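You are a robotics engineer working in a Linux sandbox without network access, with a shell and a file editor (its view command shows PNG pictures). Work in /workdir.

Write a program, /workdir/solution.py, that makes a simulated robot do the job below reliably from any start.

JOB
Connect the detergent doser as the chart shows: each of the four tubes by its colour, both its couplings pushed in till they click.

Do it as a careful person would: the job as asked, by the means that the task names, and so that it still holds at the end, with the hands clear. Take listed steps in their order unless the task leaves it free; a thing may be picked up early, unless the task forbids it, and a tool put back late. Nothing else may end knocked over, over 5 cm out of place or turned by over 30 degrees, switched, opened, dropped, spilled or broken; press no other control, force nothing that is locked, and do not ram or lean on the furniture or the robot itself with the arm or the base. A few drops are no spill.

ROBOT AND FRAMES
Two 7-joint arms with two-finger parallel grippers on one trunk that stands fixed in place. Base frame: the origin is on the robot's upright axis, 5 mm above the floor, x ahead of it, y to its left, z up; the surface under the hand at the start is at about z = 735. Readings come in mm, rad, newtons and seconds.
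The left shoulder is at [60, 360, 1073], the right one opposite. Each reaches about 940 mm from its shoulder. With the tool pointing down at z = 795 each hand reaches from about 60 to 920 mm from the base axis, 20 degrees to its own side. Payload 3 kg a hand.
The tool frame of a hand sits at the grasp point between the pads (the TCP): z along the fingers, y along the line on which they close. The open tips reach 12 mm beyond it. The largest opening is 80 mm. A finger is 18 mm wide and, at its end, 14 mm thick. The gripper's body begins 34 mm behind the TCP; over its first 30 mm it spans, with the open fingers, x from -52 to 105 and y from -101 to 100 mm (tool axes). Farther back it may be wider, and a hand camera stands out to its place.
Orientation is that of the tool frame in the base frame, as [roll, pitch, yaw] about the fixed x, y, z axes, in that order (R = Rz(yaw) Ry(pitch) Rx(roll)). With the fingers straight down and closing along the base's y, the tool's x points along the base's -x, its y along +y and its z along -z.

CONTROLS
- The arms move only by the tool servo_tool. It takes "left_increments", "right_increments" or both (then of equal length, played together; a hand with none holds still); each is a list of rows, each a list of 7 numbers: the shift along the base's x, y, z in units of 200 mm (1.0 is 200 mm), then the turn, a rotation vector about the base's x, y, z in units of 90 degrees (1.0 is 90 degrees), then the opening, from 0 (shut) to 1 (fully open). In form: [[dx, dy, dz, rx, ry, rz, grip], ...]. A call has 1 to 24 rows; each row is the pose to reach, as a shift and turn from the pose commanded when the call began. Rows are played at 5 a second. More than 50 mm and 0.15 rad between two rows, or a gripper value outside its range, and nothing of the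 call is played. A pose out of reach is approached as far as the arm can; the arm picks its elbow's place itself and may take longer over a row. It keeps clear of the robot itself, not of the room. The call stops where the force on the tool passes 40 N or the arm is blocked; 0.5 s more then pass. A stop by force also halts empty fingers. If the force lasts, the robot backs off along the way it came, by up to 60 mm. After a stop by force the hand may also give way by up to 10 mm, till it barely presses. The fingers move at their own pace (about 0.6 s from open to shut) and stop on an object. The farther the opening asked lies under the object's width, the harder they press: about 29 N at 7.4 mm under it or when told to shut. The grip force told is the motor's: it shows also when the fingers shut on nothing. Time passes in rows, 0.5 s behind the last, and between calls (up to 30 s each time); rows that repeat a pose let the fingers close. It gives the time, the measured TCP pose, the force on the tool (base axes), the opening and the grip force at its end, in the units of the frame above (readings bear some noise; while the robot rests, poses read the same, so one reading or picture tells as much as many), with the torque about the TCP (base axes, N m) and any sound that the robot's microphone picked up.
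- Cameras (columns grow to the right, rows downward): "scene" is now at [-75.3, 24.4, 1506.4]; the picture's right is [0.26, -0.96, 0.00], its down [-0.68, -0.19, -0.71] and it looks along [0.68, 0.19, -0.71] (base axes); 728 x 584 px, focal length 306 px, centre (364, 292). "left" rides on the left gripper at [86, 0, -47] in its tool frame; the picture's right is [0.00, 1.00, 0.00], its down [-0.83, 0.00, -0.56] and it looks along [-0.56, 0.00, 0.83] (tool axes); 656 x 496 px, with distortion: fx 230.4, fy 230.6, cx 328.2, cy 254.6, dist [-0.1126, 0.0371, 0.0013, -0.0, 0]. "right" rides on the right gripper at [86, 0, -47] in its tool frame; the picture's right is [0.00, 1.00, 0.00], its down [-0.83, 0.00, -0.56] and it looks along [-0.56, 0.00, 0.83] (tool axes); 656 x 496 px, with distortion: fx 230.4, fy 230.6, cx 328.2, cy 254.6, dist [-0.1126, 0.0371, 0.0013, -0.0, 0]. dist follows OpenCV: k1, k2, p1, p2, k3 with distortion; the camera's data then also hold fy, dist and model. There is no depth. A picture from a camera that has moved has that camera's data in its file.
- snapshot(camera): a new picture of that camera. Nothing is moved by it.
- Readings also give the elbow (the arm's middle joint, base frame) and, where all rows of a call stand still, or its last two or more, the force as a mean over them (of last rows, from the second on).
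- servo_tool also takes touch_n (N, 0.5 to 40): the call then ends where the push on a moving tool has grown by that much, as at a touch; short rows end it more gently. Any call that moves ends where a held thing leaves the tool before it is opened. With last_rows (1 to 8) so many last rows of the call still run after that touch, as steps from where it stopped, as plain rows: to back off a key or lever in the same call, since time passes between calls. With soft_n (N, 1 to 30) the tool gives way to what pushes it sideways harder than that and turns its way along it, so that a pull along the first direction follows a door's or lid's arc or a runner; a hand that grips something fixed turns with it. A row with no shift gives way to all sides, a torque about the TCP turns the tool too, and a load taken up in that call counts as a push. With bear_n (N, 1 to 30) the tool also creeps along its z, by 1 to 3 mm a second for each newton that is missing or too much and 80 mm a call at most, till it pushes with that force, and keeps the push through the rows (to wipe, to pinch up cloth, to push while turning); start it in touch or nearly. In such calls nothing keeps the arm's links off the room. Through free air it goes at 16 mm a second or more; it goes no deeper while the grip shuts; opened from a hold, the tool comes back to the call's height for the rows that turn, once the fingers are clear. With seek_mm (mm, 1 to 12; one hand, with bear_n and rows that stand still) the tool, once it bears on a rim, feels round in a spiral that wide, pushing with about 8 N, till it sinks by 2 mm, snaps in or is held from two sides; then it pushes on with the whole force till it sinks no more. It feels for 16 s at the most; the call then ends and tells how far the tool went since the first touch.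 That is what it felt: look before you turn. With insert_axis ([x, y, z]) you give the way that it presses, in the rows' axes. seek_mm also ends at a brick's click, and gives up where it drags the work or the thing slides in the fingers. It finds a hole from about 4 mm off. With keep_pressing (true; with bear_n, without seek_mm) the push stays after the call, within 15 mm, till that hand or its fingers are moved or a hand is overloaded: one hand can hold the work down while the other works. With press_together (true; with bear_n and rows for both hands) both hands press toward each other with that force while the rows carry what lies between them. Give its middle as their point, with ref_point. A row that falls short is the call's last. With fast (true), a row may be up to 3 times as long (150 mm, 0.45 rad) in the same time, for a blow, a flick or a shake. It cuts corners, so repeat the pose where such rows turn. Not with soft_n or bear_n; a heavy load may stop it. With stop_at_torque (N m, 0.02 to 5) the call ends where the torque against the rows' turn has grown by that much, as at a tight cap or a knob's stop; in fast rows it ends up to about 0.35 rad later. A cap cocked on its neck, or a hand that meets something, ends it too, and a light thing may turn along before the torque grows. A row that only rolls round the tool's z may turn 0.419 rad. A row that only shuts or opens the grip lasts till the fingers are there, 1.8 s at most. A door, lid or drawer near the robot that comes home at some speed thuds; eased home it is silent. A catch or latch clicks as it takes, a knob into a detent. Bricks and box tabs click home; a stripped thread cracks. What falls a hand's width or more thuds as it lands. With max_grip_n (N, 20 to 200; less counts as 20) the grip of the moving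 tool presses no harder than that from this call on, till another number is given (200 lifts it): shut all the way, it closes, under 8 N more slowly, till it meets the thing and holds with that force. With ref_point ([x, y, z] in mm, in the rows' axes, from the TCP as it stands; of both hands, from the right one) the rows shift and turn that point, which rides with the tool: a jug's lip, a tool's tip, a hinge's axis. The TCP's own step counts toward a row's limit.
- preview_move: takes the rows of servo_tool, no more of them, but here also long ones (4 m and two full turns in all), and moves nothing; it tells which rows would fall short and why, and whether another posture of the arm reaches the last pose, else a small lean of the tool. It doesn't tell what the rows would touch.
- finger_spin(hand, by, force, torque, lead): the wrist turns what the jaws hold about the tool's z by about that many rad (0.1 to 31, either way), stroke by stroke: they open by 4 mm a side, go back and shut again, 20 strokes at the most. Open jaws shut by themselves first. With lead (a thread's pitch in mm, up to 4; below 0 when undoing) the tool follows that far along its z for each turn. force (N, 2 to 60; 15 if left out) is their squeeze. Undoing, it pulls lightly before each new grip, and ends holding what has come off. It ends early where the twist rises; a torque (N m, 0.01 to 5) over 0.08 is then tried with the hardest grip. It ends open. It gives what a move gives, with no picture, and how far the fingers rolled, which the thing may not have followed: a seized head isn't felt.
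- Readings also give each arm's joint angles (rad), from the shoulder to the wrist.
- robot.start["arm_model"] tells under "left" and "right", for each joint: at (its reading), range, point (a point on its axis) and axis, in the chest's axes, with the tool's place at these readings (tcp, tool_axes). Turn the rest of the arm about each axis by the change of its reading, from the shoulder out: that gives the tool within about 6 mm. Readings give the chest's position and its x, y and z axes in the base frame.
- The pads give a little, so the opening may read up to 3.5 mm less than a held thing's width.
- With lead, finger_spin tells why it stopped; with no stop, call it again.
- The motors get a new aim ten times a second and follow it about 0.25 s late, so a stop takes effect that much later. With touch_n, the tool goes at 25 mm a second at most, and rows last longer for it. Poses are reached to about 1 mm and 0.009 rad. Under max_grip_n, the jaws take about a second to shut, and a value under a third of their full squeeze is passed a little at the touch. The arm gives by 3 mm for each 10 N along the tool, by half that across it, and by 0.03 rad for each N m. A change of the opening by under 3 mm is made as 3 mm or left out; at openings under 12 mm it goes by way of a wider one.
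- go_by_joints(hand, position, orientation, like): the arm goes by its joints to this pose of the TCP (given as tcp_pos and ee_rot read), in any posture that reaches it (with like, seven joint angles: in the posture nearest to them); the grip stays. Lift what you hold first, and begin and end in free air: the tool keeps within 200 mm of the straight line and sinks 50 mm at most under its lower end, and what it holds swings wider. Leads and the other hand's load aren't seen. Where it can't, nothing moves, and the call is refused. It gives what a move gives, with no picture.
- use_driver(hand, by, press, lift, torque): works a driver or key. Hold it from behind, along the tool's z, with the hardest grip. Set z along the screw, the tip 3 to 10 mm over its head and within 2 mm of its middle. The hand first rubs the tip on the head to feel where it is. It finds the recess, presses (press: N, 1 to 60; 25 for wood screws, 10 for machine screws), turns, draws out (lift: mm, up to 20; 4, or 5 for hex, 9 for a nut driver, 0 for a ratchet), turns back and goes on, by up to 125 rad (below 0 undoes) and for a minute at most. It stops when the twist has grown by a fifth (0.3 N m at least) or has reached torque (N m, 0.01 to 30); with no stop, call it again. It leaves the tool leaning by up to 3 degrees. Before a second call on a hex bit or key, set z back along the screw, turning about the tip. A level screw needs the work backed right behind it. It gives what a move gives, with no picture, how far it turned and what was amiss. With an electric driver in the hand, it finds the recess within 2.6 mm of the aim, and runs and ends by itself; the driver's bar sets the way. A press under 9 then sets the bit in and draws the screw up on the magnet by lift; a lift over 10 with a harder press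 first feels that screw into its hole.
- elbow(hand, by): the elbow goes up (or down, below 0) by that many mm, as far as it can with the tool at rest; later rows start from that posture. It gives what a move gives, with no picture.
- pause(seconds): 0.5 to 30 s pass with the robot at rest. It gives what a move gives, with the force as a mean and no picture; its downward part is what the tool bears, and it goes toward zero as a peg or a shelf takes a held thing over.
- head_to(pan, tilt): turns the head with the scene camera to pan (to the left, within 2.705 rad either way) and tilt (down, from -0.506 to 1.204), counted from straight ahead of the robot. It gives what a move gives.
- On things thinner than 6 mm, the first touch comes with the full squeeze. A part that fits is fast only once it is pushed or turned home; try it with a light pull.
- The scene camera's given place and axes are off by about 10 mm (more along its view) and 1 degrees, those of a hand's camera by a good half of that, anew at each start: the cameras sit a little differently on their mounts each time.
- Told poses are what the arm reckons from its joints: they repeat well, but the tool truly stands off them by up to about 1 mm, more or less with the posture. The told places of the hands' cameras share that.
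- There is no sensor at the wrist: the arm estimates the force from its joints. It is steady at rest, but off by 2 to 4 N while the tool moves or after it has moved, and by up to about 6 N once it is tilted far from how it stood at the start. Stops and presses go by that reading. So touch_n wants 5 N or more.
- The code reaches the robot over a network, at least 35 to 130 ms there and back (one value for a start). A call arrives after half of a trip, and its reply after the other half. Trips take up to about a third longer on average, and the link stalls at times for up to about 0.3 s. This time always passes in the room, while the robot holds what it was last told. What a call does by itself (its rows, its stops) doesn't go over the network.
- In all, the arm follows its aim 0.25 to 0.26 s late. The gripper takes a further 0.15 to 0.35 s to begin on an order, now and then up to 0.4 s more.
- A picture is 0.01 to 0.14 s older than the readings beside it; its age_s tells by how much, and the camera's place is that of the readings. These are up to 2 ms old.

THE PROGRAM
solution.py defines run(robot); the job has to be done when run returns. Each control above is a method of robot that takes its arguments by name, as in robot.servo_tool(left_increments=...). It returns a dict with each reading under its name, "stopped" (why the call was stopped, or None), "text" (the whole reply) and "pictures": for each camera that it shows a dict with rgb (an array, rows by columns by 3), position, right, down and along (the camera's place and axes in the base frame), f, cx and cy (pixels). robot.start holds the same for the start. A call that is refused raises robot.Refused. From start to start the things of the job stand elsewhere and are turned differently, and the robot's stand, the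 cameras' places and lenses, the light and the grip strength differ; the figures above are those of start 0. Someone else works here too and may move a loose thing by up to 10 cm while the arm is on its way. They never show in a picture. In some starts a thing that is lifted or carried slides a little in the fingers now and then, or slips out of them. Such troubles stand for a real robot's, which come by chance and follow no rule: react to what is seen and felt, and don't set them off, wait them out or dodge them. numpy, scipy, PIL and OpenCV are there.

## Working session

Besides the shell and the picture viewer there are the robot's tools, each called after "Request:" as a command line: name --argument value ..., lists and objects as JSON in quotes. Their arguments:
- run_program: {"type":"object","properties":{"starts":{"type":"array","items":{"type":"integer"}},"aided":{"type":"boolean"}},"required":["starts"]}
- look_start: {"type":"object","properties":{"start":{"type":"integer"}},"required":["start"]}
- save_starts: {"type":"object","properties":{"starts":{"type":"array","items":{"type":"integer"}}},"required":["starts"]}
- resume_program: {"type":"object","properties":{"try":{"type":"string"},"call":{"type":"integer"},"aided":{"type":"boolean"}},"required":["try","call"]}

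Start 0 reads:
time_s: 0.0
left_tcp_pos: [459.8, 440.7, 1025.6]
left_ee_rot: [3.14, -0.002, 3.14]
left_force: [0.2, -0.1, 0.0]
left_wrist_torque: [0.0, 0.01, 0.01]
left_finger_gap: 80.2
left_gripper_force: 0.1
left_joint angles: [-0.239, -0.367, 0.038, 2.581, 0.014, 0.929, -0.211]
left_elbow: [25.9, 348.0, 1397.9]
right_tcp_pos: [572.4, 13.7, 1107.2]
right_ee_rot: [3.141, 0.0, 3.14]
right_force: [0.0, 0.0, 0.0]
right_wrist_torque: [0.0, 0.0, 0.0]
right_finger_gap: 80.2
right_gripper_force: 0.0
right_joint angles: [0.553, 0.244, 0.087, 1.656, -0.021, 1.241, 0.646]
right_elbow: [188.9, -271.9, 1359.9]
chest position: [-0.1, 0.0, 1073.0]
chest axes: [[1.0, -0.0004, 0.0], [0.0004, 1.0, 0.0], [0.0, 0.0, 1.0]]
head pan, tilt: [0.269, 0.785]
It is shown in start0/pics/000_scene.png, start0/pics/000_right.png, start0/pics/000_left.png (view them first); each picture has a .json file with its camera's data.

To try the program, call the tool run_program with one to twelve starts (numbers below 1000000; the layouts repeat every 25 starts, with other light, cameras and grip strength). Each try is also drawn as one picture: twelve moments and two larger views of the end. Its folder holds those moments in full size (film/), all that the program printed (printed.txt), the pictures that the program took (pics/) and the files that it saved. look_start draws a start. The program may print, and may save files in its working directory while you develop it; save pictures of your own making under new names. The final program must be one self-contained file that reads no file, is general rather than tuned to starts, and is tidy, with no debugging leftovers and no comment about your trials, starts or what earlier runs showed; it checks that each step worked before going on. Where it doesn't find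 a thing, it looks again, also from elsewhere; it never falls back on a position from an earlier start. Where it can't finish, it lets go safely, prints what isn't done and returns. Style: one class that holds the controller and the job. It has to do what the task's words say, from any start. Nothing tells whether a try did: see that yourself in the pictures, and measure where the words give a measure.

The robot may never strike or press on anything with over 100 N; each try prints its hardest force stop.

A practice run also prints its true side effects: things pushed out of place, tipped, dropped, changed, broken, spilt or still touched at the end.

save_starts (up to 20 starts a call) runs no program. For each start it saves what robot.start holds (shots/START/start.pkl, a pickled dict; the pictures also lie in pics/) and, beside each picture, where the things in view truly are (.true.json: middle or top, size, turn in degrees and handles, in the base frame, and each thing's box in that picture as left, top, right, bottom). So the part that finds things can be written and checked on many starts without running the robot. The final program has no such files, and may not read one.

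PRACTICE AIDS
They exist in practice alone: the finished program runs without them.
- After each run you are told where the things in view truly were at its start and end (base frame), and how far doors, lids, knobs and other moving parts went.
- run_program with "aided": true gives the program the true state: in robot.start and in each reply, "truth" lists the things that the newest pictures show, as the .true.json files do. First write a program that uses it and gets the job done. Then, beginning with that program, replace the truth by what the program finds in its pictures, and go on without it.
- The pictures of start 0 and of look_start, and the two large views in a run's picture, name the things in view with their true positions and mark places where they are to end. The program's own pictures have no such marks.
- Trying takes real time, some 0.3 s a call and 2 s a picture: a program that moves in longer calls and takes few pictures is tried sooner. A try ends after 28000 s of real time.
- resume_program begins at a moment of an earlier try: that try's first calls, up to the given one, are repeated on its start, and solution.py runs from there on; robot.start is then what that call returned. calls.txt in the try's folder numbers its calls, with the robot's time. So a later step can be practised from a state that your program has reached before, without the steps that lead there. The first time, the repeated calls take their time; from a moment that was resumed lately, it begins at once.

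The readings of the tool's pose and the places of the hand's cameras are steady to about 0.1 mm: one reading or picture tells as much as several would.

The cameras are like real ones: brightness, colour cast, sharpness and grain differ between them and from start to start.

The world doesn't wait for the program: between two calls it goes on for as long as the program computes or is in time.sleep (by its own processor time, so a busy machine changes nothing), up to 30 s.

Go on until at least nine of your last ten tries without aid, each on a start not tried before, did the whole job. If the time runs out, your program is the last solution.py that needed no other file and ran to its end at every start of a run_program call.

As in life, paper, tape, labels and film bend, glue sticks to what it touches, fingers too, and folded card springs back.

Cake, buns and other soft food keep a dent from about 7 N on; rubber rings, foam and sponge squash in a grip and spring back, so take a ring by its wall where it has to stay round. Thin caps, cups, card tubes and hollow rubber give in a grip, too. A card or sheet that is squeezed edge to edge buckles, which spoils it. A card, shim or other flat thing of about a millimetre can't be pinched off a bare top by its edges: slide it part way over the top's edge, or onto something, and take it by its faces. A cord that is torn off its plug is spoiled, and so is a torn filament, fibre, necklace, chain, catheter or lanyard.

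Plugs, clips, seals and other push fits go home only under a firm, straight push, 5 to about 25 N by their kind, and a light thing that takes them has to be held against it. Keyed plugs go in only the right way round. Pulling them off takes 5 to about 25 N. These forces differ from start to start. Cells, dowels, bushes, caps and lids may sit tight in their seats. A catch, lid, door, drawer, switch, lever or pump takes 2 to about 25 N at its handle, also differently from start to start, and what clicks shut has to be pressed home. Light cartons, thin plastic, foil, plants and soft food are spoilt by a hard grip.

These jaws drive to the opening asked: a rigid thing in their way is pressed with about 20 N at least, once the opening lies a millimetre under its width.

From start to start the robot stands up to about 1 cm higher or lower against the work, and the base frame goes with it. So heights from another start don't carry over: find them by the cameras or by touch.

```bash
cd /workdir; ls -laR . | head -50; cat start0/pics/*.json; nproc; python3 -c "import cv2, scipy, numpy; print(cv2.__version__, scipy.__version__, numpy.__version__)"
```

```text
.:
total 16
drwxr-xr-x  4 agent agent 4096 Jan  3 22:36 .
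drwxr-xr-x 22 root  root  4096 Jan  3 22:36 ..
drwxr-xr-x  2 agent agent 4096 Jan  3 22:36 pics
drwxr-xr-x  3 agent agent 4096 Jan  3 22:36 start0

./pics:
total 8
drwxr-xr-x 2 agent agent 4096 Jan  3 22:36 .
drwxr-xr-x 4 agent agent 4096 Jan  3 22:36 ..

./start0:
total 12
drwxr-xr-x 3 agent agent 4096 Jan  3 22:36 .
drwxr-xr-x 4 agent agent 4096 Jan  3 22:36 ..
drwxr-xr-x 2 agent agent 4096 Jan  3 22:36 pics

./start0/pics:
total 1548
drwxr-xr-x 2 agent agent   4096 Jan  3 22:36 .
drwxr-xr-x 3 agent agent   4096 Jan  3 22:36 ..
-rw-r--r-- 1 agent agent    268 Jan  1  1970 000_left.json
-rw-r--r-- 1 agent agent 487579 Jan  1  1970 000_left.png
-rw-r--r-- 1 agent agent    267 Jan  1  1970 000_right.json
-rw-r--r-- 1 agent agent 488447 Jan  1  1970 000_right.png
-rw-r--r-- 1 agent agent    195 Jan  1  1970 000_scene.json
-rw-r--r-- 1 agent agent 578920 Jan  1  1970 000_scene.png
{"position": [375.3, 440.1, 1073.4], "right": [0.0019, 1.0, 0.0018], "down": [0.8273, -0.0026, 0.5618], "along": [0.5618, 0.0004, -0.8273], "f": 230.4, "cx": 328.2, "cy": 254.6, "fy": 230.6, "dist": [-0.1126, 0.0371, 0.0013, -0.0, 0], "model": "radial", "age_s": 0.03}{"position": [484.9, 14.6, 1155.4], "right": [0.0021, 1.0, 0.001], "down": [0.8259, -0.0023, 0.5639], "along": [0.5639, -0.0004, -0.8259], "f": 230.4, "cx": 328.2, "cy": 254.6, "fy": 230.6, "dist": [-0.1126, 0.0371, 0.0013, -0.0, 0], "model": "radial", "age_s": 0.04}{"position": [-75.3, 24.4, 1506.4], "right": [0.2645, -0.9644, 0.0], "down": [-0.6816, -0.1869, -0.7075], "along": [0.6823, 0.1871, -0.7067], "f": 306.2, "cx": 364.0, "cy": 292.0, "age_s": 0.033}2
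4.12.0 1.16.1 2.3.5
```

View /workdir/start0/pics/000_scene.png

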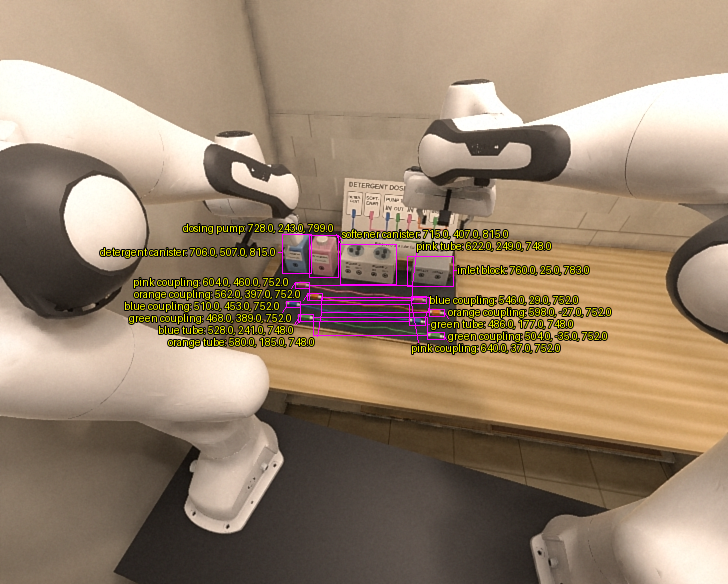

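View /workdir/start0/pics/000_right.png

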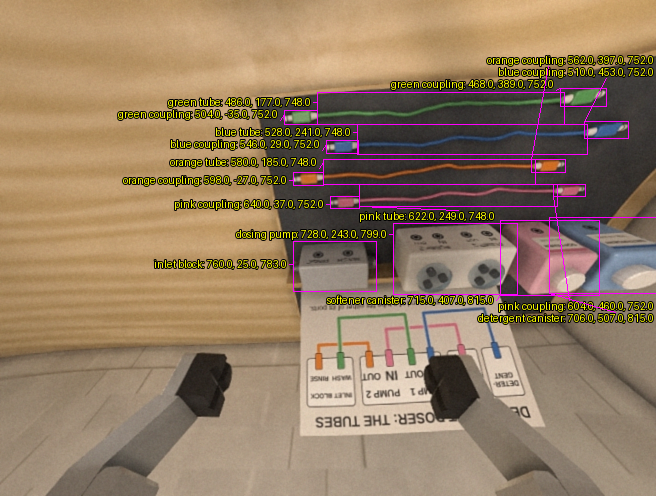

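View /workdir/start0/pics/000_left.png

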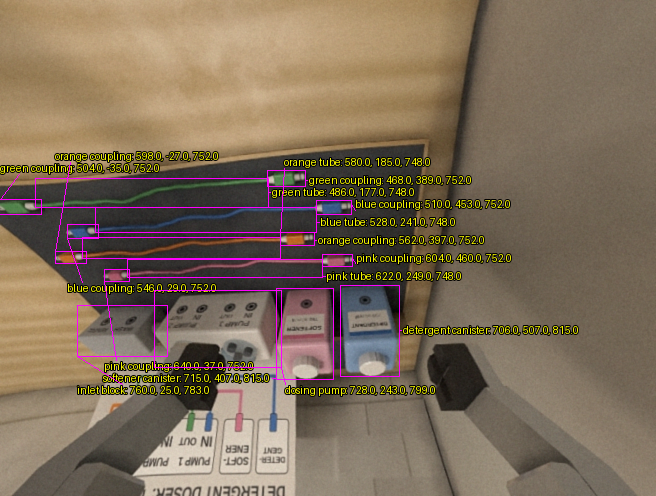

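Request:
save_starts --starts '[0,1,2,3,4,5,6,7,8,9,10,11]'

```text
shots/0: start.pkl, pics/000_scene.true.json, pics/000_right.true.json, pics/000_left.true.json
shots/1: start.pkl, pics/000_scene.true.json, pics/000_right.true.json, pics/000_left.true.json
shots/2: start.pkl, pics/000_scene.true.json, pics/000_right.true.json, pics/000_left.true.json
shots/3: start.pkl, pics/000_scene.true.json, pics/000_right.true.json, pics/000_left.true.json
shots/4: start.pkl, pics/000_scene.true.json, pics/000_right.true.json, pics/000_left.true.json
shots/5: start.pkl, pics/000_scene.true.json, pics/000_right.true.json, pics/000_left.true.json
shots/6: start.pkl, pics/000_scene.true.json, pics/000_right.true.json, pics/000_left.true.json
shots/7: start.pkl, pics/000_scene.true.json, pics/000_right.true.json, pics/000_left.true.json
shots/8: start.pkl, pics/000_scene.true.json, pics/000_right.true.json, pics/000_left.true.json
shots/9: start.pkl, pics/000_scene.true.json, pics/000_right.true.json, pics/000_left.true.json
shots/10: start.pkl, pics/000_scene.true.json, pics/000_right.true.json, pics/000_left.true.json
shots/11: start.pkl, pics/000_scene.true.json, pics/000_right.true.json, pics/000_left.true.json
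```

```bash
cd /workdir; ls -R shots/0; cat shots/0/pics/000_right.true.json; echo; python3 -c "
import pickle
s=pickle.load(open('shots/0/start.pkl','rb'))
for k,v in s.items():
    if k=='pictures':
        for c,p in v.items(): print(c,{a:(b if a!='rgb' else b.shape) for a,b in p.items()})
    else: print(k,v)
"
```

```text
shots/0:
pics
start.pkl

shots/0/pics:
000_left.json
000_left.png
000_left.true.json
000_right.json
000_right.png
000_right.true.json
000_scene.json
000_scene.png
000_scene.true.json
{"time_s": 0.0, "things": [{"name": "green tube", "centre": [486.0, 177.0, 748.0], "corners": [[471.0, 361.0, 752.0], [502.0, -7.0, 752.0], [502.0, -7.0, 752.0], [471.0, 361.0, 752.0]], "top_z": 752.0, "box": [317, 92, 564, 124]}, {"name": "green coupling", "centre": [468.0, 389.0, 752.0], "size": [16.0, 16.0, 41.0], "yaw": -92.0, "tilt": 90, "foot_top_z": [744.0, 760.0], "box": [560, 88, 606, 106]}, {"name": "green coupling", "centre": [504.0, -35.0, 752.0], "size": [16.0, 16.0, 41.0], "yaw": -126.0, "tilt": 90, "foot_top_z": [744.0, 760.0], "box": [284, 110, 317, 124]}, {"name": "blue tube", "centre": [528.0, 241.0, 748.0], "corners": [[512.0, 425.0, 752.0], [544.0, 56.0, 752.0], [544.0, 56.0, 752.0], [512.0, 425.0, 752.0]], "top_z": 752.0, "box": [357, 124, 587, 154]}, {"name": "blue coupling", "centre": [510.0, 453.0, 752.0], "size": [16.0, 16.0, 41.0], "yaw": -104.0, "tilt": 90, "foot_top_z": [744.0, 760.0], "box": [584, 121, 628, 138]}, {"name": "blue coupling", "centre": [546.0, 29.0, 752.0], "size": [16.0, 16.0, 41.0], "yaw": -101.0, "tilt": 90, "foot_top_z": [744.0, 760.0], "box": [326, 140, 358, 153]}, {"name": "orange tube", "centre": [580.0, 185.0, 748.0], "corners": [[564.0, 369.0, 752.0], [596.0, 1.0, 752.0], [596.0, 1.0, 752.0], [564.0, 369.0, 752.0]],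 "top_z": 752.0, "box": [323, 159, 535, 184]}, {"name": "orange coupling", "centre": [562.0, 397.0, 752.0], "size": [16.0, 16.0, 41.0], "yaw": -91.0, "tilt": 90, "foot_top_z": [744.0, 760.0], "box": [531, 159, 565, 172]}, {"name": "orange coupling", "centre": [598.0, -27.0, 752.0], "size": [16.0, 16.0, 41.0], "yaw": -111.0, "tilt": 90, "foot_top_z": [744.0, 760.0], "box": [293, 172, 323, 185]}, {"name": "pink tube", "centre": [622.0, 249.0, 748.0], "corners": [[606.0, 433.0, 752.0], [637.0, 64.0, 752.0], [637.0, 64.0, 752.0], [606.0, 433.0, 752.0]], "top_z": 752.0, "box": [359, 184, 557, 206]}, {"name": "pink coupling", "centre": [604.0, 460.0, 752.0], "size": [16.0, 16.0, 41.0], "yaw": -104.0, "tilt": 90, "foot_top_z": [744.0, 760.0], "box": [553, 184, 585, 196]}, {"name": "pink coupling", "centre": [640.0, 37.0, 752.0], "size": [16.0, 16.0, 41.0], "yaw": -101.0, "tilt": 90, "foot_top_z": [744.0, 760.0], "box": [330, 196, 359, 208]}, {"name": "detergent canister", "centre": [706.0, 507.0, 815.0], "size": [80.0, 85.0, 142.0], "yaw": -85.0, "tilt": 0, "foot_top_z": [744.0, 886.0], "box": [549, 217, 682, 293]}, {"name": "softener canister", "centre": [715.0, 407.0, 815.0], "size": [80.0, 85.0, 142.0], "yaw": -85.0, "tilt": 0, "foot_top_z": [744.0, 886.0], "box": [500, 220, 599, 295]}, {"name": "inlet block", "centre": [760.0, 25.0, 783.0], "size": [161.0, 60.0, 78.0], "yaw": -85.0, "tilt": 0, "foot_top_z": [744.0, 822.0], "box": [293, 241, 376, 291]}, {"name": "dosing pump", "centre": [728.0, 243.0, 799.0], "size": [190.0, 85.0, 109.0], "yaw": -85.0, "tilt": 0, "foot_top_z": [744.0, 853.0], "box": [393, 223, 517, 294]}]}
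stopped None
text time_s: 0.0
left_tcp_pos: [459.8, 440.7, 1025.6]
left_ee_rot: [3.14, -0.002, 3.14]
left_force: [0.2, -0.1, 0.0]
left_wrist_torque: [0.0, 0.01, 0.01]
left_finger_gap: 80.2
left_gripper_force: 0.1
left_joint angles: [-0.239, -0.367, 0.038, 2.581, 0.014, 0.929, -0.211]
left_elbow: [25.9, 348.0, 1397.9]
right_tcp_pos: [572.4, 13.7, 1107.2]
right_ee_rot: [3.141, 0.0, 3.14]
right_force: [0.0, 0.0, 0.0]
right_wrist_torque: [0.0, 0.0, 0.0]
right_finger_gap: 80.2
right_gripper_force: 0.0
right_joint angles: [0.553, 0.244, 0.087, 1.656, -0.021, 1.241, 0.646]
right_elbow: [188.9, -271.9, 1359.9]
chest position: [-0.1, 0.0, 1073.0]
chest axes: [[1.0, -0.0004, 0.0], [0.0004, 1.0, 0.0], [0.0, 0.0, 1.0]]
head pan, tilt: [0.269, 0.785]
time_s 0.0
left_tcp_pos [459.8, 440.7, 1025.6]
left_ee_rot [3.14, -0.002, 3.14]
left_force [0.2, -0.1, 0.0]
left_wrist_torque [0.0, 0.01, 0.01]
left_finger_gap 80.2
left_gripper_force 0.1
left_joint angles [-0.239, -0.367, 0.038, 2.581, 0.014, 0.929, -0.211]
left_elbow [25.9, 348.0, 1397.9]
right_tcp_pos [572.4, 13.7, 1107.2]
right_ee_rot [3.141, 0.0, 3.14]
right_force [0.0, 0.0, 0.0]
right_wrist_torque [0.0, 0.0, 0.0]
right_finger_gap 80.2
right_gripper_force 0.0
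right_joint angles [0.553, 0.244, 0.087, 1.656, -0.021, 1.241, 0.646]
right_elbow [188.9, -271.9, 1359.9]
chest position [-0.1, 0.0, 1073.0]
chest axes [[1.0, -0.0004, 0.0], [0.0004, 1.0, 0.0], [0.0, 0.0, 1.0]]
head pan, tilt [0.269, 0.785]
scene {'position': array([ -75.3,   24.4, 1506.4]), 'right': array([ 0.2645, -0.9644,  0.    ]), 'down': array([-0.6816, -0.1869, -0.7075]), 'along': array([ 0.6823,  0.1871, -0.7067]), 'f': 306.2, 'cx': 364.0, 'cy': 292.0, 'age_s': 0.033, 'rgb': (584, 728, 3)}
right {'position': array([ 484.9,   14.6, 1155.4]), 'right': array([0.0021, 1.    , 0.001 ]), 'down': array([ 0.8259, -0.0023,  0.5639]), 'along': array([ 5.639e-01, -4.000e-04, -8.259e-01]), 'f': 230.4, 'cx': 328.2, 'cy': 254.6, 'fy': 230.6, 'dist': array([-0.1126,  0.0371,  0.0013, -0.    ,  0.    ]), 'model': 'radial', 'age_s': 0.04, 'rgb': (496, 656, 3)}
left {'position': array([ 375.3,  440.1, 1073.4]), 'right': array([0.0019, 1.    , 0.0018]), 'down': array([ 0.8273, -0.0026,  0.5618]), 'along': array([ 5.618e-01,  4.000e-04, -8.273e-01]), 'f': 230.4, 'cx': 328.2, 'cy': 254.6, 'fy': 230.6, 'dist': array([-0.1126,  0.0371,  0.0013, -0.    ,  0.    ]), 'model': 'radial', 'age_s': 0.03, 'rgb': (496, 656, 3)}
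arm_model {'left': {'at': [-0.23841, -0.36687, 0.03892, 2.58204, 0.01449, 0.92799, -0.21136], 'range': [[-2.86234, 2.86234], [-1.72788, 1.72788], [-2.86234, 2.86234], [0.10472, 3.03687], [-2.86234, 2.86234], [-0.57596, 3.12414], [-3.64774, 2.07694]], 'point': [[60.0, 360.0, 0.0], [60.0, 360.0, 0.0], [-50.1, 333.2, 295.0], [25.4, 348.3, 324.5], [374.2, 422.1, 159.8], [374.2, 422.1, 159.8], [460.0, 440.7, 52.6]], 'axis': [[0.0, 0.0, -1.0], [-0.2361, 0.9717, 0.0], [0.3485, 0.0847, -0.9335], [-0.2007, 0.9796, 0.0139], [-0.7814, -0.1686, 0.6008], [-0.2092, 0.9779, 0.0024], [0.0022, -0.0019, 1.0]], 'slides': [False, False, False, False, False, False, False], 'tcp': [459.8, 440.9, -47.4], 'tool_axes': [[-1.0, 0.0006, 0.0022], [0.0006, 1.0, 0.0019], [-0.0022, 0.0019, -1.0]]}, 'right': {'at': [0.55344, 0.24365, 0.08639, 1.65632, -0.02164, 1.24163, 0.64507], 'range': [[-2.86234, 2.86234], [-1.72788, 1.72788], [-2.86234, 2.86234], [0.10472, 3.03687], [-2.86234, 2.86234], [-0.57596, 3.12414], [-3.64774, 2.07694]], 'point': [[60.0, -360.0, 0.0], [60.0, -360.0, 0.0], [124.9, -319.9, 306.7], [189.0, -271.9, 286.8], [501.9, -39.1, 241.1], [501.9, -39.1, 241.1], [572.3, 13.9, 134.2]], 'axis': [[0.0, 0.0, 1.0], [-0.5256, 0.8507, 0.0], [0.2053, 0.1268, 0.9705], [-0.5949, 0.8035, 0.0208], [0.7568, 0.5687, -0.3224], [-0.6006, 0.7995, 0.0003], [0.0005, 0.0008, -1.0]], 'slides': [False, False, False, False, False, False, False], 'tcp': [572.4, 14.0, 34.2], 'tool_axes': [[-1.0, 0.0008, -0.0005], [0.0008, 1.0, 0.0008], [0.0005, 0.0008, -1.0]]}}
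```

```bash
cd /workdir; mkdir -p dev; cat > dev/summ.py <<'E'
import json,sys,pickle,glob
import numpy as np
for d in sorted(glob.glob('shots/*'),key=lambda s:int(s.split('/')[1])):
    th={}
    for c in ['scene','left','right']:
        for t in json.load(open(f'{d}/pics/000_{c}.true.json'))['things']:
            th[(t['name'],tuple(t['centre']))]=t
    s=pickle.load(open(d+'/start.pkl','rb'))
    print(d,s['left_tcp_pos'],s['right_tcp_pos'],s['head pan, tilt'],[s['pictures'][c]['f'] for c in s['pictures']],[s['pictures'][c]['rgb'].shape for c in s['pictures']])
    p=[t for t in th.values() if t['name']=='dosing pump'][0]
    a=np.radians(p['yaw']+90); R=np.array([[np.cos(a),np.sin(a)],[-np.sin(a),np.cos(a)]])
    for k,t in sorted(th.items()):
        if 'tube' in k[0]: continue
        print('   ',k,np.round(R@(np.array(t['centre'][:2])-p['centre'][:2])),t.get('size'),t.get('yaw'),t.get('foot_top_z'))
E
python3 dev/summ.py
python3 -c "
from PIL import Image
for c in ['scene','left','right']:
    ims=[Image.open(f'shots/{i}/pics/000_{c}.png') for i in range(6)]
    w,h=ims[0].size
    o=Image.new('RGB',(w*3,h*2))
    for i,m in enumerate(ims): o.paste(m,(i%3*w,i//3*h))
    o.save(f'pics/m_{c}.png')
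"
```

```text
shots/0 [459.8, 440.7, 1025.6] [572.4, 13.7, 1107.2] [0.269, 0.785] [306.2, 230.4, 230.4] [(584, 728, 3), (496, 656, 3), (496, 656, 3)]
    ('blue coupling', (510.0, 453.0, 752.0)) [-199.  228.] [16.0, 16.0, 41.0] -104.0 [744.0, 760.0]
    ('blue coupling', (546.0, 29.0, 752.0)) [-200. -197.] [16.0, 16.0, 41.0] -101.0 [744.0, 760.0]
    ('detergent canister', (706.0, 507.0, 815.0)) [  1. 265.] [80.0, 85.0, 142.0] -85.0 [744.0, 886.0]
    ('dosing pump', (728.0, 243.0, 799.0)) [0. 0.] [190.0, 85.0, 109.0] -85.0 [744.0, 853.0]
    ('green coupling', (468.0, 389.0, 752.0)) [-246.  168.] [16.0, 16.0, 41.0] -92.0 [744.0, 760.0]
    ('green coupling', (504.0, -35.0, 752.0)) [-247. -257.] [16.0, 16.0, 41.0] -126.0 [744.0, 760.0]
    ('inlet block', (760.0, 25.0, 783.0)) [  13. -220.] [161.0, 60.0, 78.0] -85.0 [744.0, 822.0]
    ('orange coupling', (562.0, 397.0, 752.0)) [-152.  168.] [16.0, 16.0, 41.0] -91.0 [744.0, 760.0]
    ('orange coupling', (598.0, -27.0, 752.0)) [-153. -258.] [16.0, 16.0, 41.0] -111.0 [744.0, 760.0]
    ('pink coupling', (604.0, 460.0, 752.0)) [-105.  227.] [16.0, 16.0, 41.0] -104.0 [744.0, 760.0]
    ('pink coupling', (640.0, 37.0, 752.0)) [-106. -198.] [16.0, 16.0, 41.0] -101.0 [744.0, 760.0]
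    ('softener canister', (715.0, 407.0, 815.0)) [  1. 165.] [80.0, 85.0, 142.0] -85.0 [744.0, 886.0]
shots/1 [560.1, 404.0, 1051.6] [534.9, -129.4, 1067.4] [0.197, 0.649] [325.4, 230.4, 230.4] [(584, 728, 3), (496, 656, 3), (496, 656, 3)]
    ('blue coupling', (615.0, -32.0, 762.0)) [-198. -199.] [16.0, 16.0, 41.0] -108.0 [754.0, 770.0]
    ('blue coupling', (627.0, 393.0, 762.0)) [-201.  226.] [16.0, 16.0, 41.0] -111.0 [754.0, 770.0]
    ('detergent canister', (828.0, 425.0, 825.0)) [ -1. 265.] [80.0, 85.0, 142.0] -92.0 [754.0, 896.0]
    ('dosing pump', (820.0, 160.0, 808.0)) [0. 0.] [190.0, 85.0, 109.0] -92.0 [754.0, 863.0]
    ('green coupling', (566.0, -91.0, 762.0)) [-245. -260.] [16.0, 16.0, 41.0] -133.0 [754.0, 770.0]
    ('green coupling', (578.0, 334.0, 762.0)) [-248.  165.] [16.0, 16.0, 41.0] -99.0 [754.0, 770.0]
    ('inlet block', (827.0, -61.0, 793.0)) [  15. -221.] [161.0, 60.0, 78.0] -92.0 [754.0, 832.0]
    ('orange coupling', (660.0, -94.0, 762.0)) [-151. -259.] [16.0, 16.0, 41.0] -117.0 [754.0, 770.0]
    ('orange coupling', (672.0, 331.0, 762.0)) [-154.  166.] [16.0, 16.0, 41.0] -97.0 [754.0, 770.0]
    ('pink coupling', (709.0, -35.0, 762.0)) [-104. -199.] [16.0, 16.0, 41.0] -108.0 [754.0, 770.0]
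    ('pink coupling', (721.0, 390.0, 762.0)) [-107.  226.] [16.0, 16.0, 41.0] -111.0 [754.0, 770.0]
    ('softener canister', (825.0, 325.0, 825.0)) [ -1. 165.] [80.0, 85.0, 142.0] -92.0 [754.0, 896.0]
shots/2 [411.0, 337.9, 1123.6] [689.0, -114.2, 1044.9] [0.258, 0.784] [311.1, 230.4, 230.4] [(584, 728, 3), (496, 656, 3), (496, 656, 3)]
    ('blue coupling', (532.0, 412.0, 758.0)) [-202.  226.] [16.0, 16.0, 41.0] -103.0 [750.0, 766.0]
    ('blue coupling', (580.0, -10.0, 758.0)) [-199. -198.] [16.0, 16.0, 41.0] -100.0 [750.0, 766.0]
    ('dosing pump', (757.0, 208.0, 805.0)) [0. 0.] [190.0, 85.0, 109.0] -84.0 [750.0, 859.0]
    ('green coupling', (492.0, 347.0, 758.0)) [-249.  166.] [16.0, 16.0, 41.0] -91.0 [750.0, 766.0]
    ('green coupling', (540.0, -75.0, 758.0)) [-245. -259.] [16.0, 16.0, 41.0] -125.0 [750.0, 766.0]
    ('inlet block', (794.0, -9.0, 789.0)) [  14. -220.] [161.0, 60.0, 78.0] -84.0 [750.0, 828.0]
    ('orange coupling', (586.0, 357.0, 758.0)) [-154.  166.] [16.0, 16.0, 41.0] -89.0 [750.0, 766.0]
    ('orange coupling', (634.0, -65.0, 758.0)) [-151. -259.] [16.0, 16.0, 41.0] -109.0 [750.0, 766.0]
    ('pink coupling', (626.0, 422.0, 758.0)) [-108.  227.] [16.0, 16.0, 41.0] -103.0 [750.0, 766.0]
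    ('pink coupling', (674.0, 0.0, 758.0)) [-104. -198.] [16.0, 16.0, 41.0] -100.0 [750.0, 766.0]
shots/3 [490.7, 360.8, 1075.4] [478.9, -78.2, 1038.7] [0.236, 0.712] [366.3, 230.4, 230.4] [(584, 728, 3), (496, 656, 3), (496, 656, 3)]Traceback (most recent call last):
  File "/workdir/dev/summ.py", line 10, in <module>
    p=[t for t in th.values() if t['name']=='dosing pump'][0]
      ~~~~~~~~~~~~~~~~~~~~~~~~~~~~~~~~~~~~~~~~~~~~~~~~~~~~^^^
IndexError: list index out of range
```

View /workdir/pics/m_scene.png

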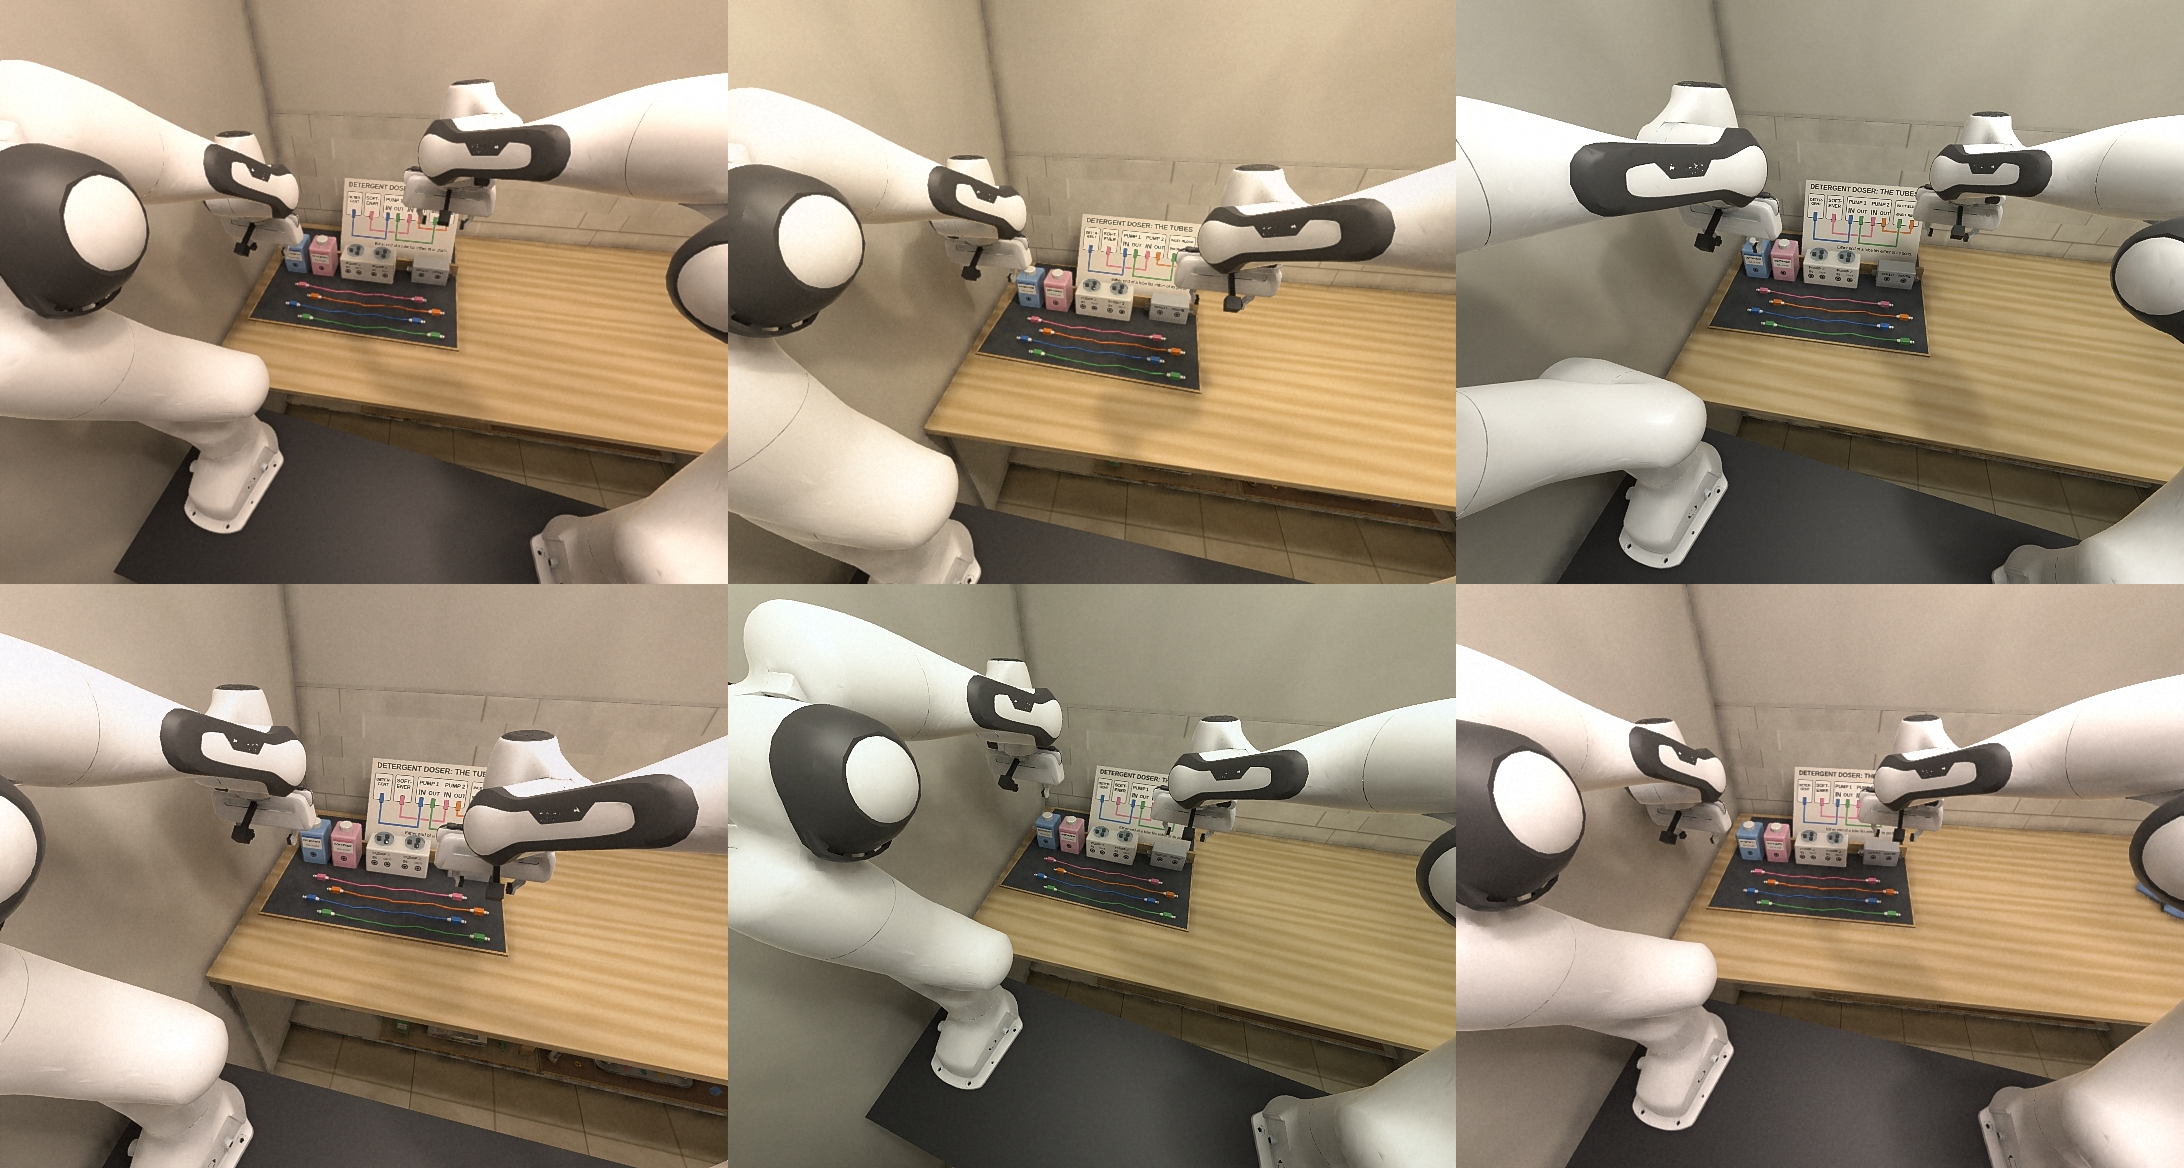

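View /workdir/pics/m_right.png

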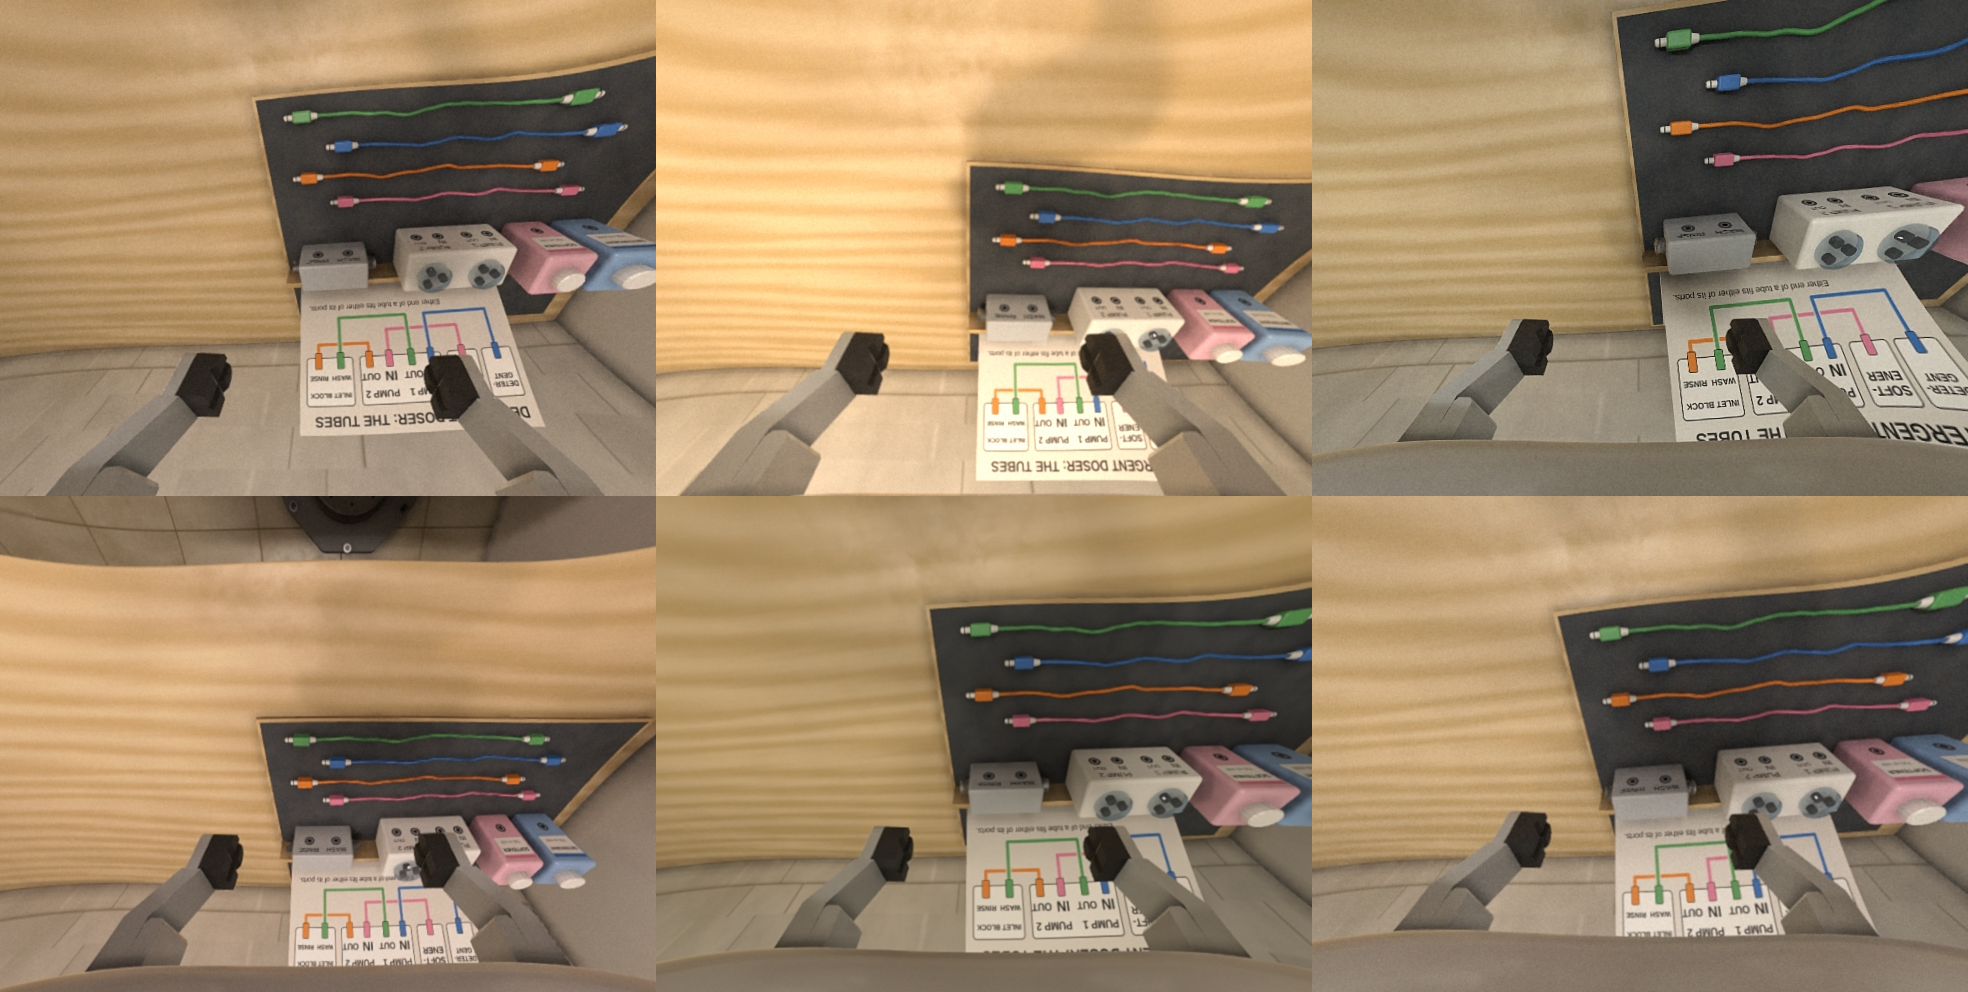

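```bash
cd /workdir; cat > dev/summ.py <<'E'
import json,sys,pickle,glob
import numpy as np
from scipy.spatial.transform import Rotation as Ro
np.set_printoptions(suppress=True,precision=2)
for d in sorted(glob.glob('shots/*'),key=lambda s:int(s.split('/')[1])):
    th={}
    for c in ['scene','left','right']:
        for t in json.load(open(f'{d}/pics/000_{c}.true.json'))['things']:
            th[(t['name'],tuple(t['centre']))]=t
    s=pickle.load(open(d+'/start.pkl','rb'))
    print(d,s['left_tcp_pos'],s['right_tcp_pos'],s['head pan, tilt'],s['left_ee_rot'],s['right_ee_rot'],s['chest position'])
    for h in ['left','right']:
        R=Ro.from_euler('xyz',s[h+'_ee_rot']).as_matrix(); p=s['pictures'][h]
        print('    cam',h,R.T@(p['position']-s[h+'_tcp_pos']),R.T@p['along'],R.T@p['right'],p['f'],p['cx'],p['cy'],p.get('dist'))
    print('   ',[(k[0],k[1],t.get('yaw')) for k,t in sorted(th.items()) if 'coupl' not in k[0] and ('tube' not in k[0] or 'pink' in k[0])])
E
python3 dev/summ.py
python3 -c "
from PIL import Image
m=Image.open('shots/2/pics/000_right.png').crop((300,0,656,300)); m.resize((m.width*4,m.height*4),Image.LANCZOS).save('pics/z1.png')
m=Image.open('shots/3/pics/000_scene.png').crop((250,160,520,390)); m.resize((m.width*5,m.height*5),Image.LANCZOS).save('pics/z2.png')
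for c in ['left']:
    ims=[Image.open(f'shots/{i}/pics/000_{c}.png') for i in range(6,12)]
    w,h=ims[0].size
    o=Image.new('RGB',(w*3,h*2))
    for i,m in enumerate(ims): o.paste(m,(i%3*w,i//3*h))
    o.save(f'pics/m_{c}.png')
"
```

```text
shots/0 [459.8, 440.7, 1025.6] [572.4, 13.7, 1107.2] [0.269, 0.785] [3.14, -0.002, 3.14] [3.141, 0.0, 3.14] [-0.1, 0.0, 1073.0]
    cam left [ 84.59  -0.66 -47.63] [-0.56 -0.    0.83] [-0.  1. -0.] 230.4 328.2 254.6 [-0.11  0.04  0.   -0.    0.  ]
    cam right [ 87.5    0.79 -48.2 ] [-0.56  0.    0.83] [-0.  1. -0.] 230.4 328.2 254.6 [-0.11  0.04  0.   -0.    0.  ]
    [('detergent canister', (706.0, 507.0, 815.0), -85.0), ('dosing pump', (728.0, 243.0, 799.0), -85.0), ('inlet block', (760.0, 25.0, 783.0), -85.0), ('pink tube', (622.0, 249.0, 748.0), None), ('softener canister', (715.0, 407.0, 815.0), -85.0)]
shots/1 [560.1, 404.0, 1051.6] [534.9, -129.4, 1067.4] [0.197, 0.649] [3.142, 0.0, -3.141] [3.14, 0.002, 3.142] [-0.1, -0.2, 1072.8]
    cam left [ 84.6   -0.47 -47.5 ] [-0.56  0.    0.83] [-0.  1. -0.] 230.4 328.2 254.6 [-0.11  0.04  0.   -0.    0.  ]
    cam right [ 87.4    1.01 -48.27] [-0.56  0.    0.83] [0. 1. 0.] 230.4 328.2 254.6 [-0.11  0.04  0.   -0.    0.  ]
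    [('detergent canister', (828.0, 425.0, 825.0), -92.0), ('dosing pump', (820.0, 160.0, 808.0), -92.0), ('inlet block', (827.0, -61.0, 793.0), -92.0), ('pink tube', (715.0, 178.0, 757.0), None), ('softener canister', (825.0, 325.0, 825.0), -92.0)]
shots/2 [411.0, 337.9, 1123.6] [689.0, -114.2, 1044.9] [0.258, 0.784] [-3.141, 0.0, -3.142] [-3.14, 0.0, -3.14] [-0.1, -0.2, 1073.0]
    cam left [ 84.8   -0.56 -47.8 ] [-0.56 -0.    0.83] [-0.  1.  0.] 230.4 328.2 254.6 [-0.11  0.04  0.   -0.    0.  ]
    cam right [ 87.3    0.96 -48.7 ] [-0.56 -0.    0.83] [-0.  1.  0.] 230.4 328.2 254.6 [-0.11  0.04  0.   -0.    0.  ]
    [('dosing pump', (757.0, 208.0, 805.0), -84.0), ('inlet block', (794.0, -9.0, 789.0), -84.0), ('pink tube', (650.0, 211.0, 754.0), None)]
shots/3 [490.7, 360.8, 1075.4] [478.9, -78.2, 1038.7] [0.236, 0.712] [-3.141, 0.0, -3.14] [3.142, 0.0, -3.14] [0.0, 0.2, 1073.1]
    cam left [ 84.5   -0.39 -47.8 ] [-0.56  0.    0.83] [0. 1. 0.] 230.4 328.2 254.6 [-0.11  0.04  0.   -0.    0.  ]
    cam right [ 87.6    0.92 -48.5 ] [-0.56 -0.    0.83] [0. 1. 0.] 230.4 328.2 254.6 [-0.11  0.04  0.   -0.    0.  ]
    [('detergent canister', (830.0, 398.0, 826.0), -90.0), ('inlet block', (845.0, -87.0, 794.0), -90.0), ('pink tube', (725.0, 147.0, 759.0), None), ('softener canister', (830.0, 298.0, 826.0), -90.0)]
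shots/4 [521.1, 420.1, 1124.2] [570.7, -9.5, 1045.5] [0.307, 0.789] [-3.141, 0.0, -3.141] [-3.141, 0.0, -3.141] [-0.0, -0.1, 1073.1]
    cam left [ 84.8   -0.78 -47.5 ] [-0.56  0.    0.83] [0. 1. 0.] 230.4 328.2 254.6 [-0.11  0.04  0.   -0.    0.  ]
    cam right [ 87.3    0.72 -48.1 ] [-0.56 -0.    0.83] [0. 1. 0.] 230.4 328.2 254.6 [-0.11  0.04  0.   -0.    0.  ]
    [('detergent canister', (742.0, 502.0, 817.0), -88.0), ('dosing pump', (752.0, 237.0, 800.0), -88.0), ('inlet block', (772.0, 18.0, 785.0), -88.0), ('pink tube', (645.0, 248.0, 749.0), None), ('softener canister', (746.0, 402.0, 817.0), -88.0)]
shots/5 [457.2, 478.0, 1032.5] [570.7, -29.4, 1035.2] [0.206, 0.784] [3.141, 0.0, 3.141] [3.141, 0.0, -3.142] [-0.0, -0.1, 1073.2]
    cam left [ 85.    -0.62 -47.4 ] [-0.56 -0.    0.83] [0. 1. 0.] 230.4 328.2 254.6 [-0.11  0.04  0.   -0.    0.  ]
    cam right [ 87.3    0.69 -48.6 ] [-0.56 -0.    0.83] [0. 1. 0.] 230.4 328.2 254.6 [-0.11  0.04  0.   -0.    0.  ]
    [('detergent canister', (720.0, 469.0, 822.0), -84.0), ('dosing pump', (747.0, 205.0, 806.0), -84.0), ('inlet block', (782.0, -12.0, 790.0), -84.0), ('pink tube', (640.0, 209.0, 755.0), None), ('softener canister', (730.0, 370.0, 822.0), -84.0)]
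shots/6 [496.5, 382.4, 1077.3] [569.7, -93.6, 1118.8] [0.106, 0.829] [-3.142, 0.0, 3.14] [3.142, 0.002, 3.142] [0.2, -0.0, 1073.2]
    cam left [ 85.    -0.32 -47.7 ] [-0.56 -0.    0.83] [-0.  1.  0.] 230.4 328.2 254.6 [-0.11  0.04  0.   -0.    0.  ]
    cam right [ 87.5    1.02 -48.68] [-0.56 -0.    0.83] [-0.  1.  0.] 230.4 328.2 254.6 [-0.11  0.04  0.   -0.    0.  ]
    [('detergent canister', (703.0, 465.0, 823.0), -82.0), ('dosing pump', (738.0, 203.0, 807.0), -82.0), ('inlet block', (780.0, -14.0, 791.0), -82.0), ('pink tube', (632.0, 203.0, 756.0), None), ('softener canister', (716.0, 366.0, 823.0), -82.0)]
shots/7 [434.5, 357.1, 1109.2] [524.1, -90.0, 1027.7] [0.119, 0.822] [3.141, 0.0, -3.14] [3.141, 0.0, -3.142] [-0.0, -0.0, 1073.0]
    cam left [ 85.    -0.54 -47.6 ] [-0.56 -0.    0.83] [-0.  1.  0.] 230.4 328.2 254.6 [-0.11  0.04  0.   -0.    0.  ]
    cam right [ 87.5    0.89 -48.4 ] [-0.56 -0.    0.83] [-0.  1.  0.] 230.4 328.2 254.6 [-0.11  0.04  0.   -0.    0.  ]
    [('detergent canister', (658.0, 442.0, 815.0), -80.0), ('dosing pump', (705.0, 181.0, 798.0), -80.0), ('inlet block', (757.0, -33.0, 783.0), -80.0), ('pink tube', (599.0, 177.0, 747.0), None), ('softener canister', (676.0, 344.0, 815.0), -80.0)]
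shots/8 [582.7, 365.2, 1032.4] [532.1, -124.5, 1034.7] [0.054, 0.658] [3.142, 0.0, 3.142] [-3.141, 0.002, 3.14] [-0.3, 0.0, 1072.9]
    cam left [ 85.    -0.48 -47.5 ] [-0.56  0.    0.83] [-0.  1. -0.] 230.4 328.2 254.6 [-0.11  0.04  0.   -0.    0.  ]
    cam right [ 87.2    0.93 -48.58] [-0.56  0.    0.83] [ 0.  1. -0.] 230.4 328.2 254.6 [-0.11  0.04  0.   -0.    0.  ]
    [('detergent canister', (727.0, 374.0, 823.0), -88.0), ('dosing pump', (736.0, 109.0, 806.0), -88.0), ('inlet block', (757.0, -110.0, 791.0), -88.0), ('pink tube', (630.0, 120.0, 756.0), None), ('softener canister', (730.0, 274.0, 823.0), -88.0)]
shots/9 [434.2, 388.9, 1098.4] [603.1, -14.6, 1067.3] [0.192, 0.761] [-3.142, 0.0, -3.142] [3.141, 0.0, -3.141] [0.1, 0.2, 1073.0]
    cam left [ 84.8   -0.62 -47.4 ] [-0.56  0.    0.83] [ 0.  1. -0.] 230.4 328.2 254.6 [-0.11  0.04  0.   -0.    0.  ]
    cam right [ 87.5    0.98 -48.4 ] [-0.56  0.    0.83] [0. 1. 0.] 230.4 328.2 254.6 [-0.11  0.04  0.   -0.    0.  ]
    [('dosing pump', (803.0, 261.0, 799.0), -85.0), ('inlet block', (833.0, 43.0, 783.0), -85.0), ('pink tube', (696.0, 267.0, 748.0), None)]
shots/10 [477.1, 473.7, 1054.9] [646.4, -32.9, 1070.3] [0.173, 0.728] [-3.142, 0.0, -3.141] [-3.142, 0.0, -3.141] [-0.1, 0.2, 1073.1]
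    cam left [ 84.8   -0.53 -47.5 ] [-0.56 -0.    0.83] [-0.  1.  0.] 230.4 328.2 254.6 [-0.11  0.04  0.   -0.    0.  ]
    cam right [ 87.4    1.17 -48.3 ] [-0.56 -0.    0.83] [-0.  1.  0.] 230.4 328.2 254.6 [-0.11  0.04  0.   -0.    0.  ]
    [('detergent canister', (823.0, 469.0, 827.0), -88.0), ('dosing pump', (833.0, 204.0, 811.0), -88.0), ('inlet block', (853.0, -15.0, 795.0), -88.0), ('pink tube', (726.0, 216.0, 760.0), None), ('softener canister', (827.0, 369.0, 827.0), -88.0)]
shots/11 [533.6, 354.5, 1091.9] [524.2, -127.0, 1100.6] [0.208, 0.654] [3.142, 0.0, -3.141] [-3.141, 0.0, 3.142] [-0.1, -0.0, 1073.0]
    cam left [ 84.8   -0.37 -47.5 ] [-0.56  0.    0.83] [ 0.  1. -0.] 230.4 328.2 254.6 [-0.11  0.04  0.   -0.    0.  ]
    cam right [ 87.7    0.71 -48.3 ] [-0.56  0.    0.83] [ 0.  1. -0.] 230.4 328.2 254.6 [-0.11  0.04  0.   -0.    0.  ]
    [('detergent canister', (830.0, 306.0, 830.0), -97.0), ('dosing pump', (797.0, 43.0, 813.0), -97.0), ('inlet block', (782.0, -177.0, 798.0), -97.0), ('pink tube', (694.0, 71.0, 762.0), None), ('softener canister', (817.0, 207.0, 830.0), -97.0)]
```

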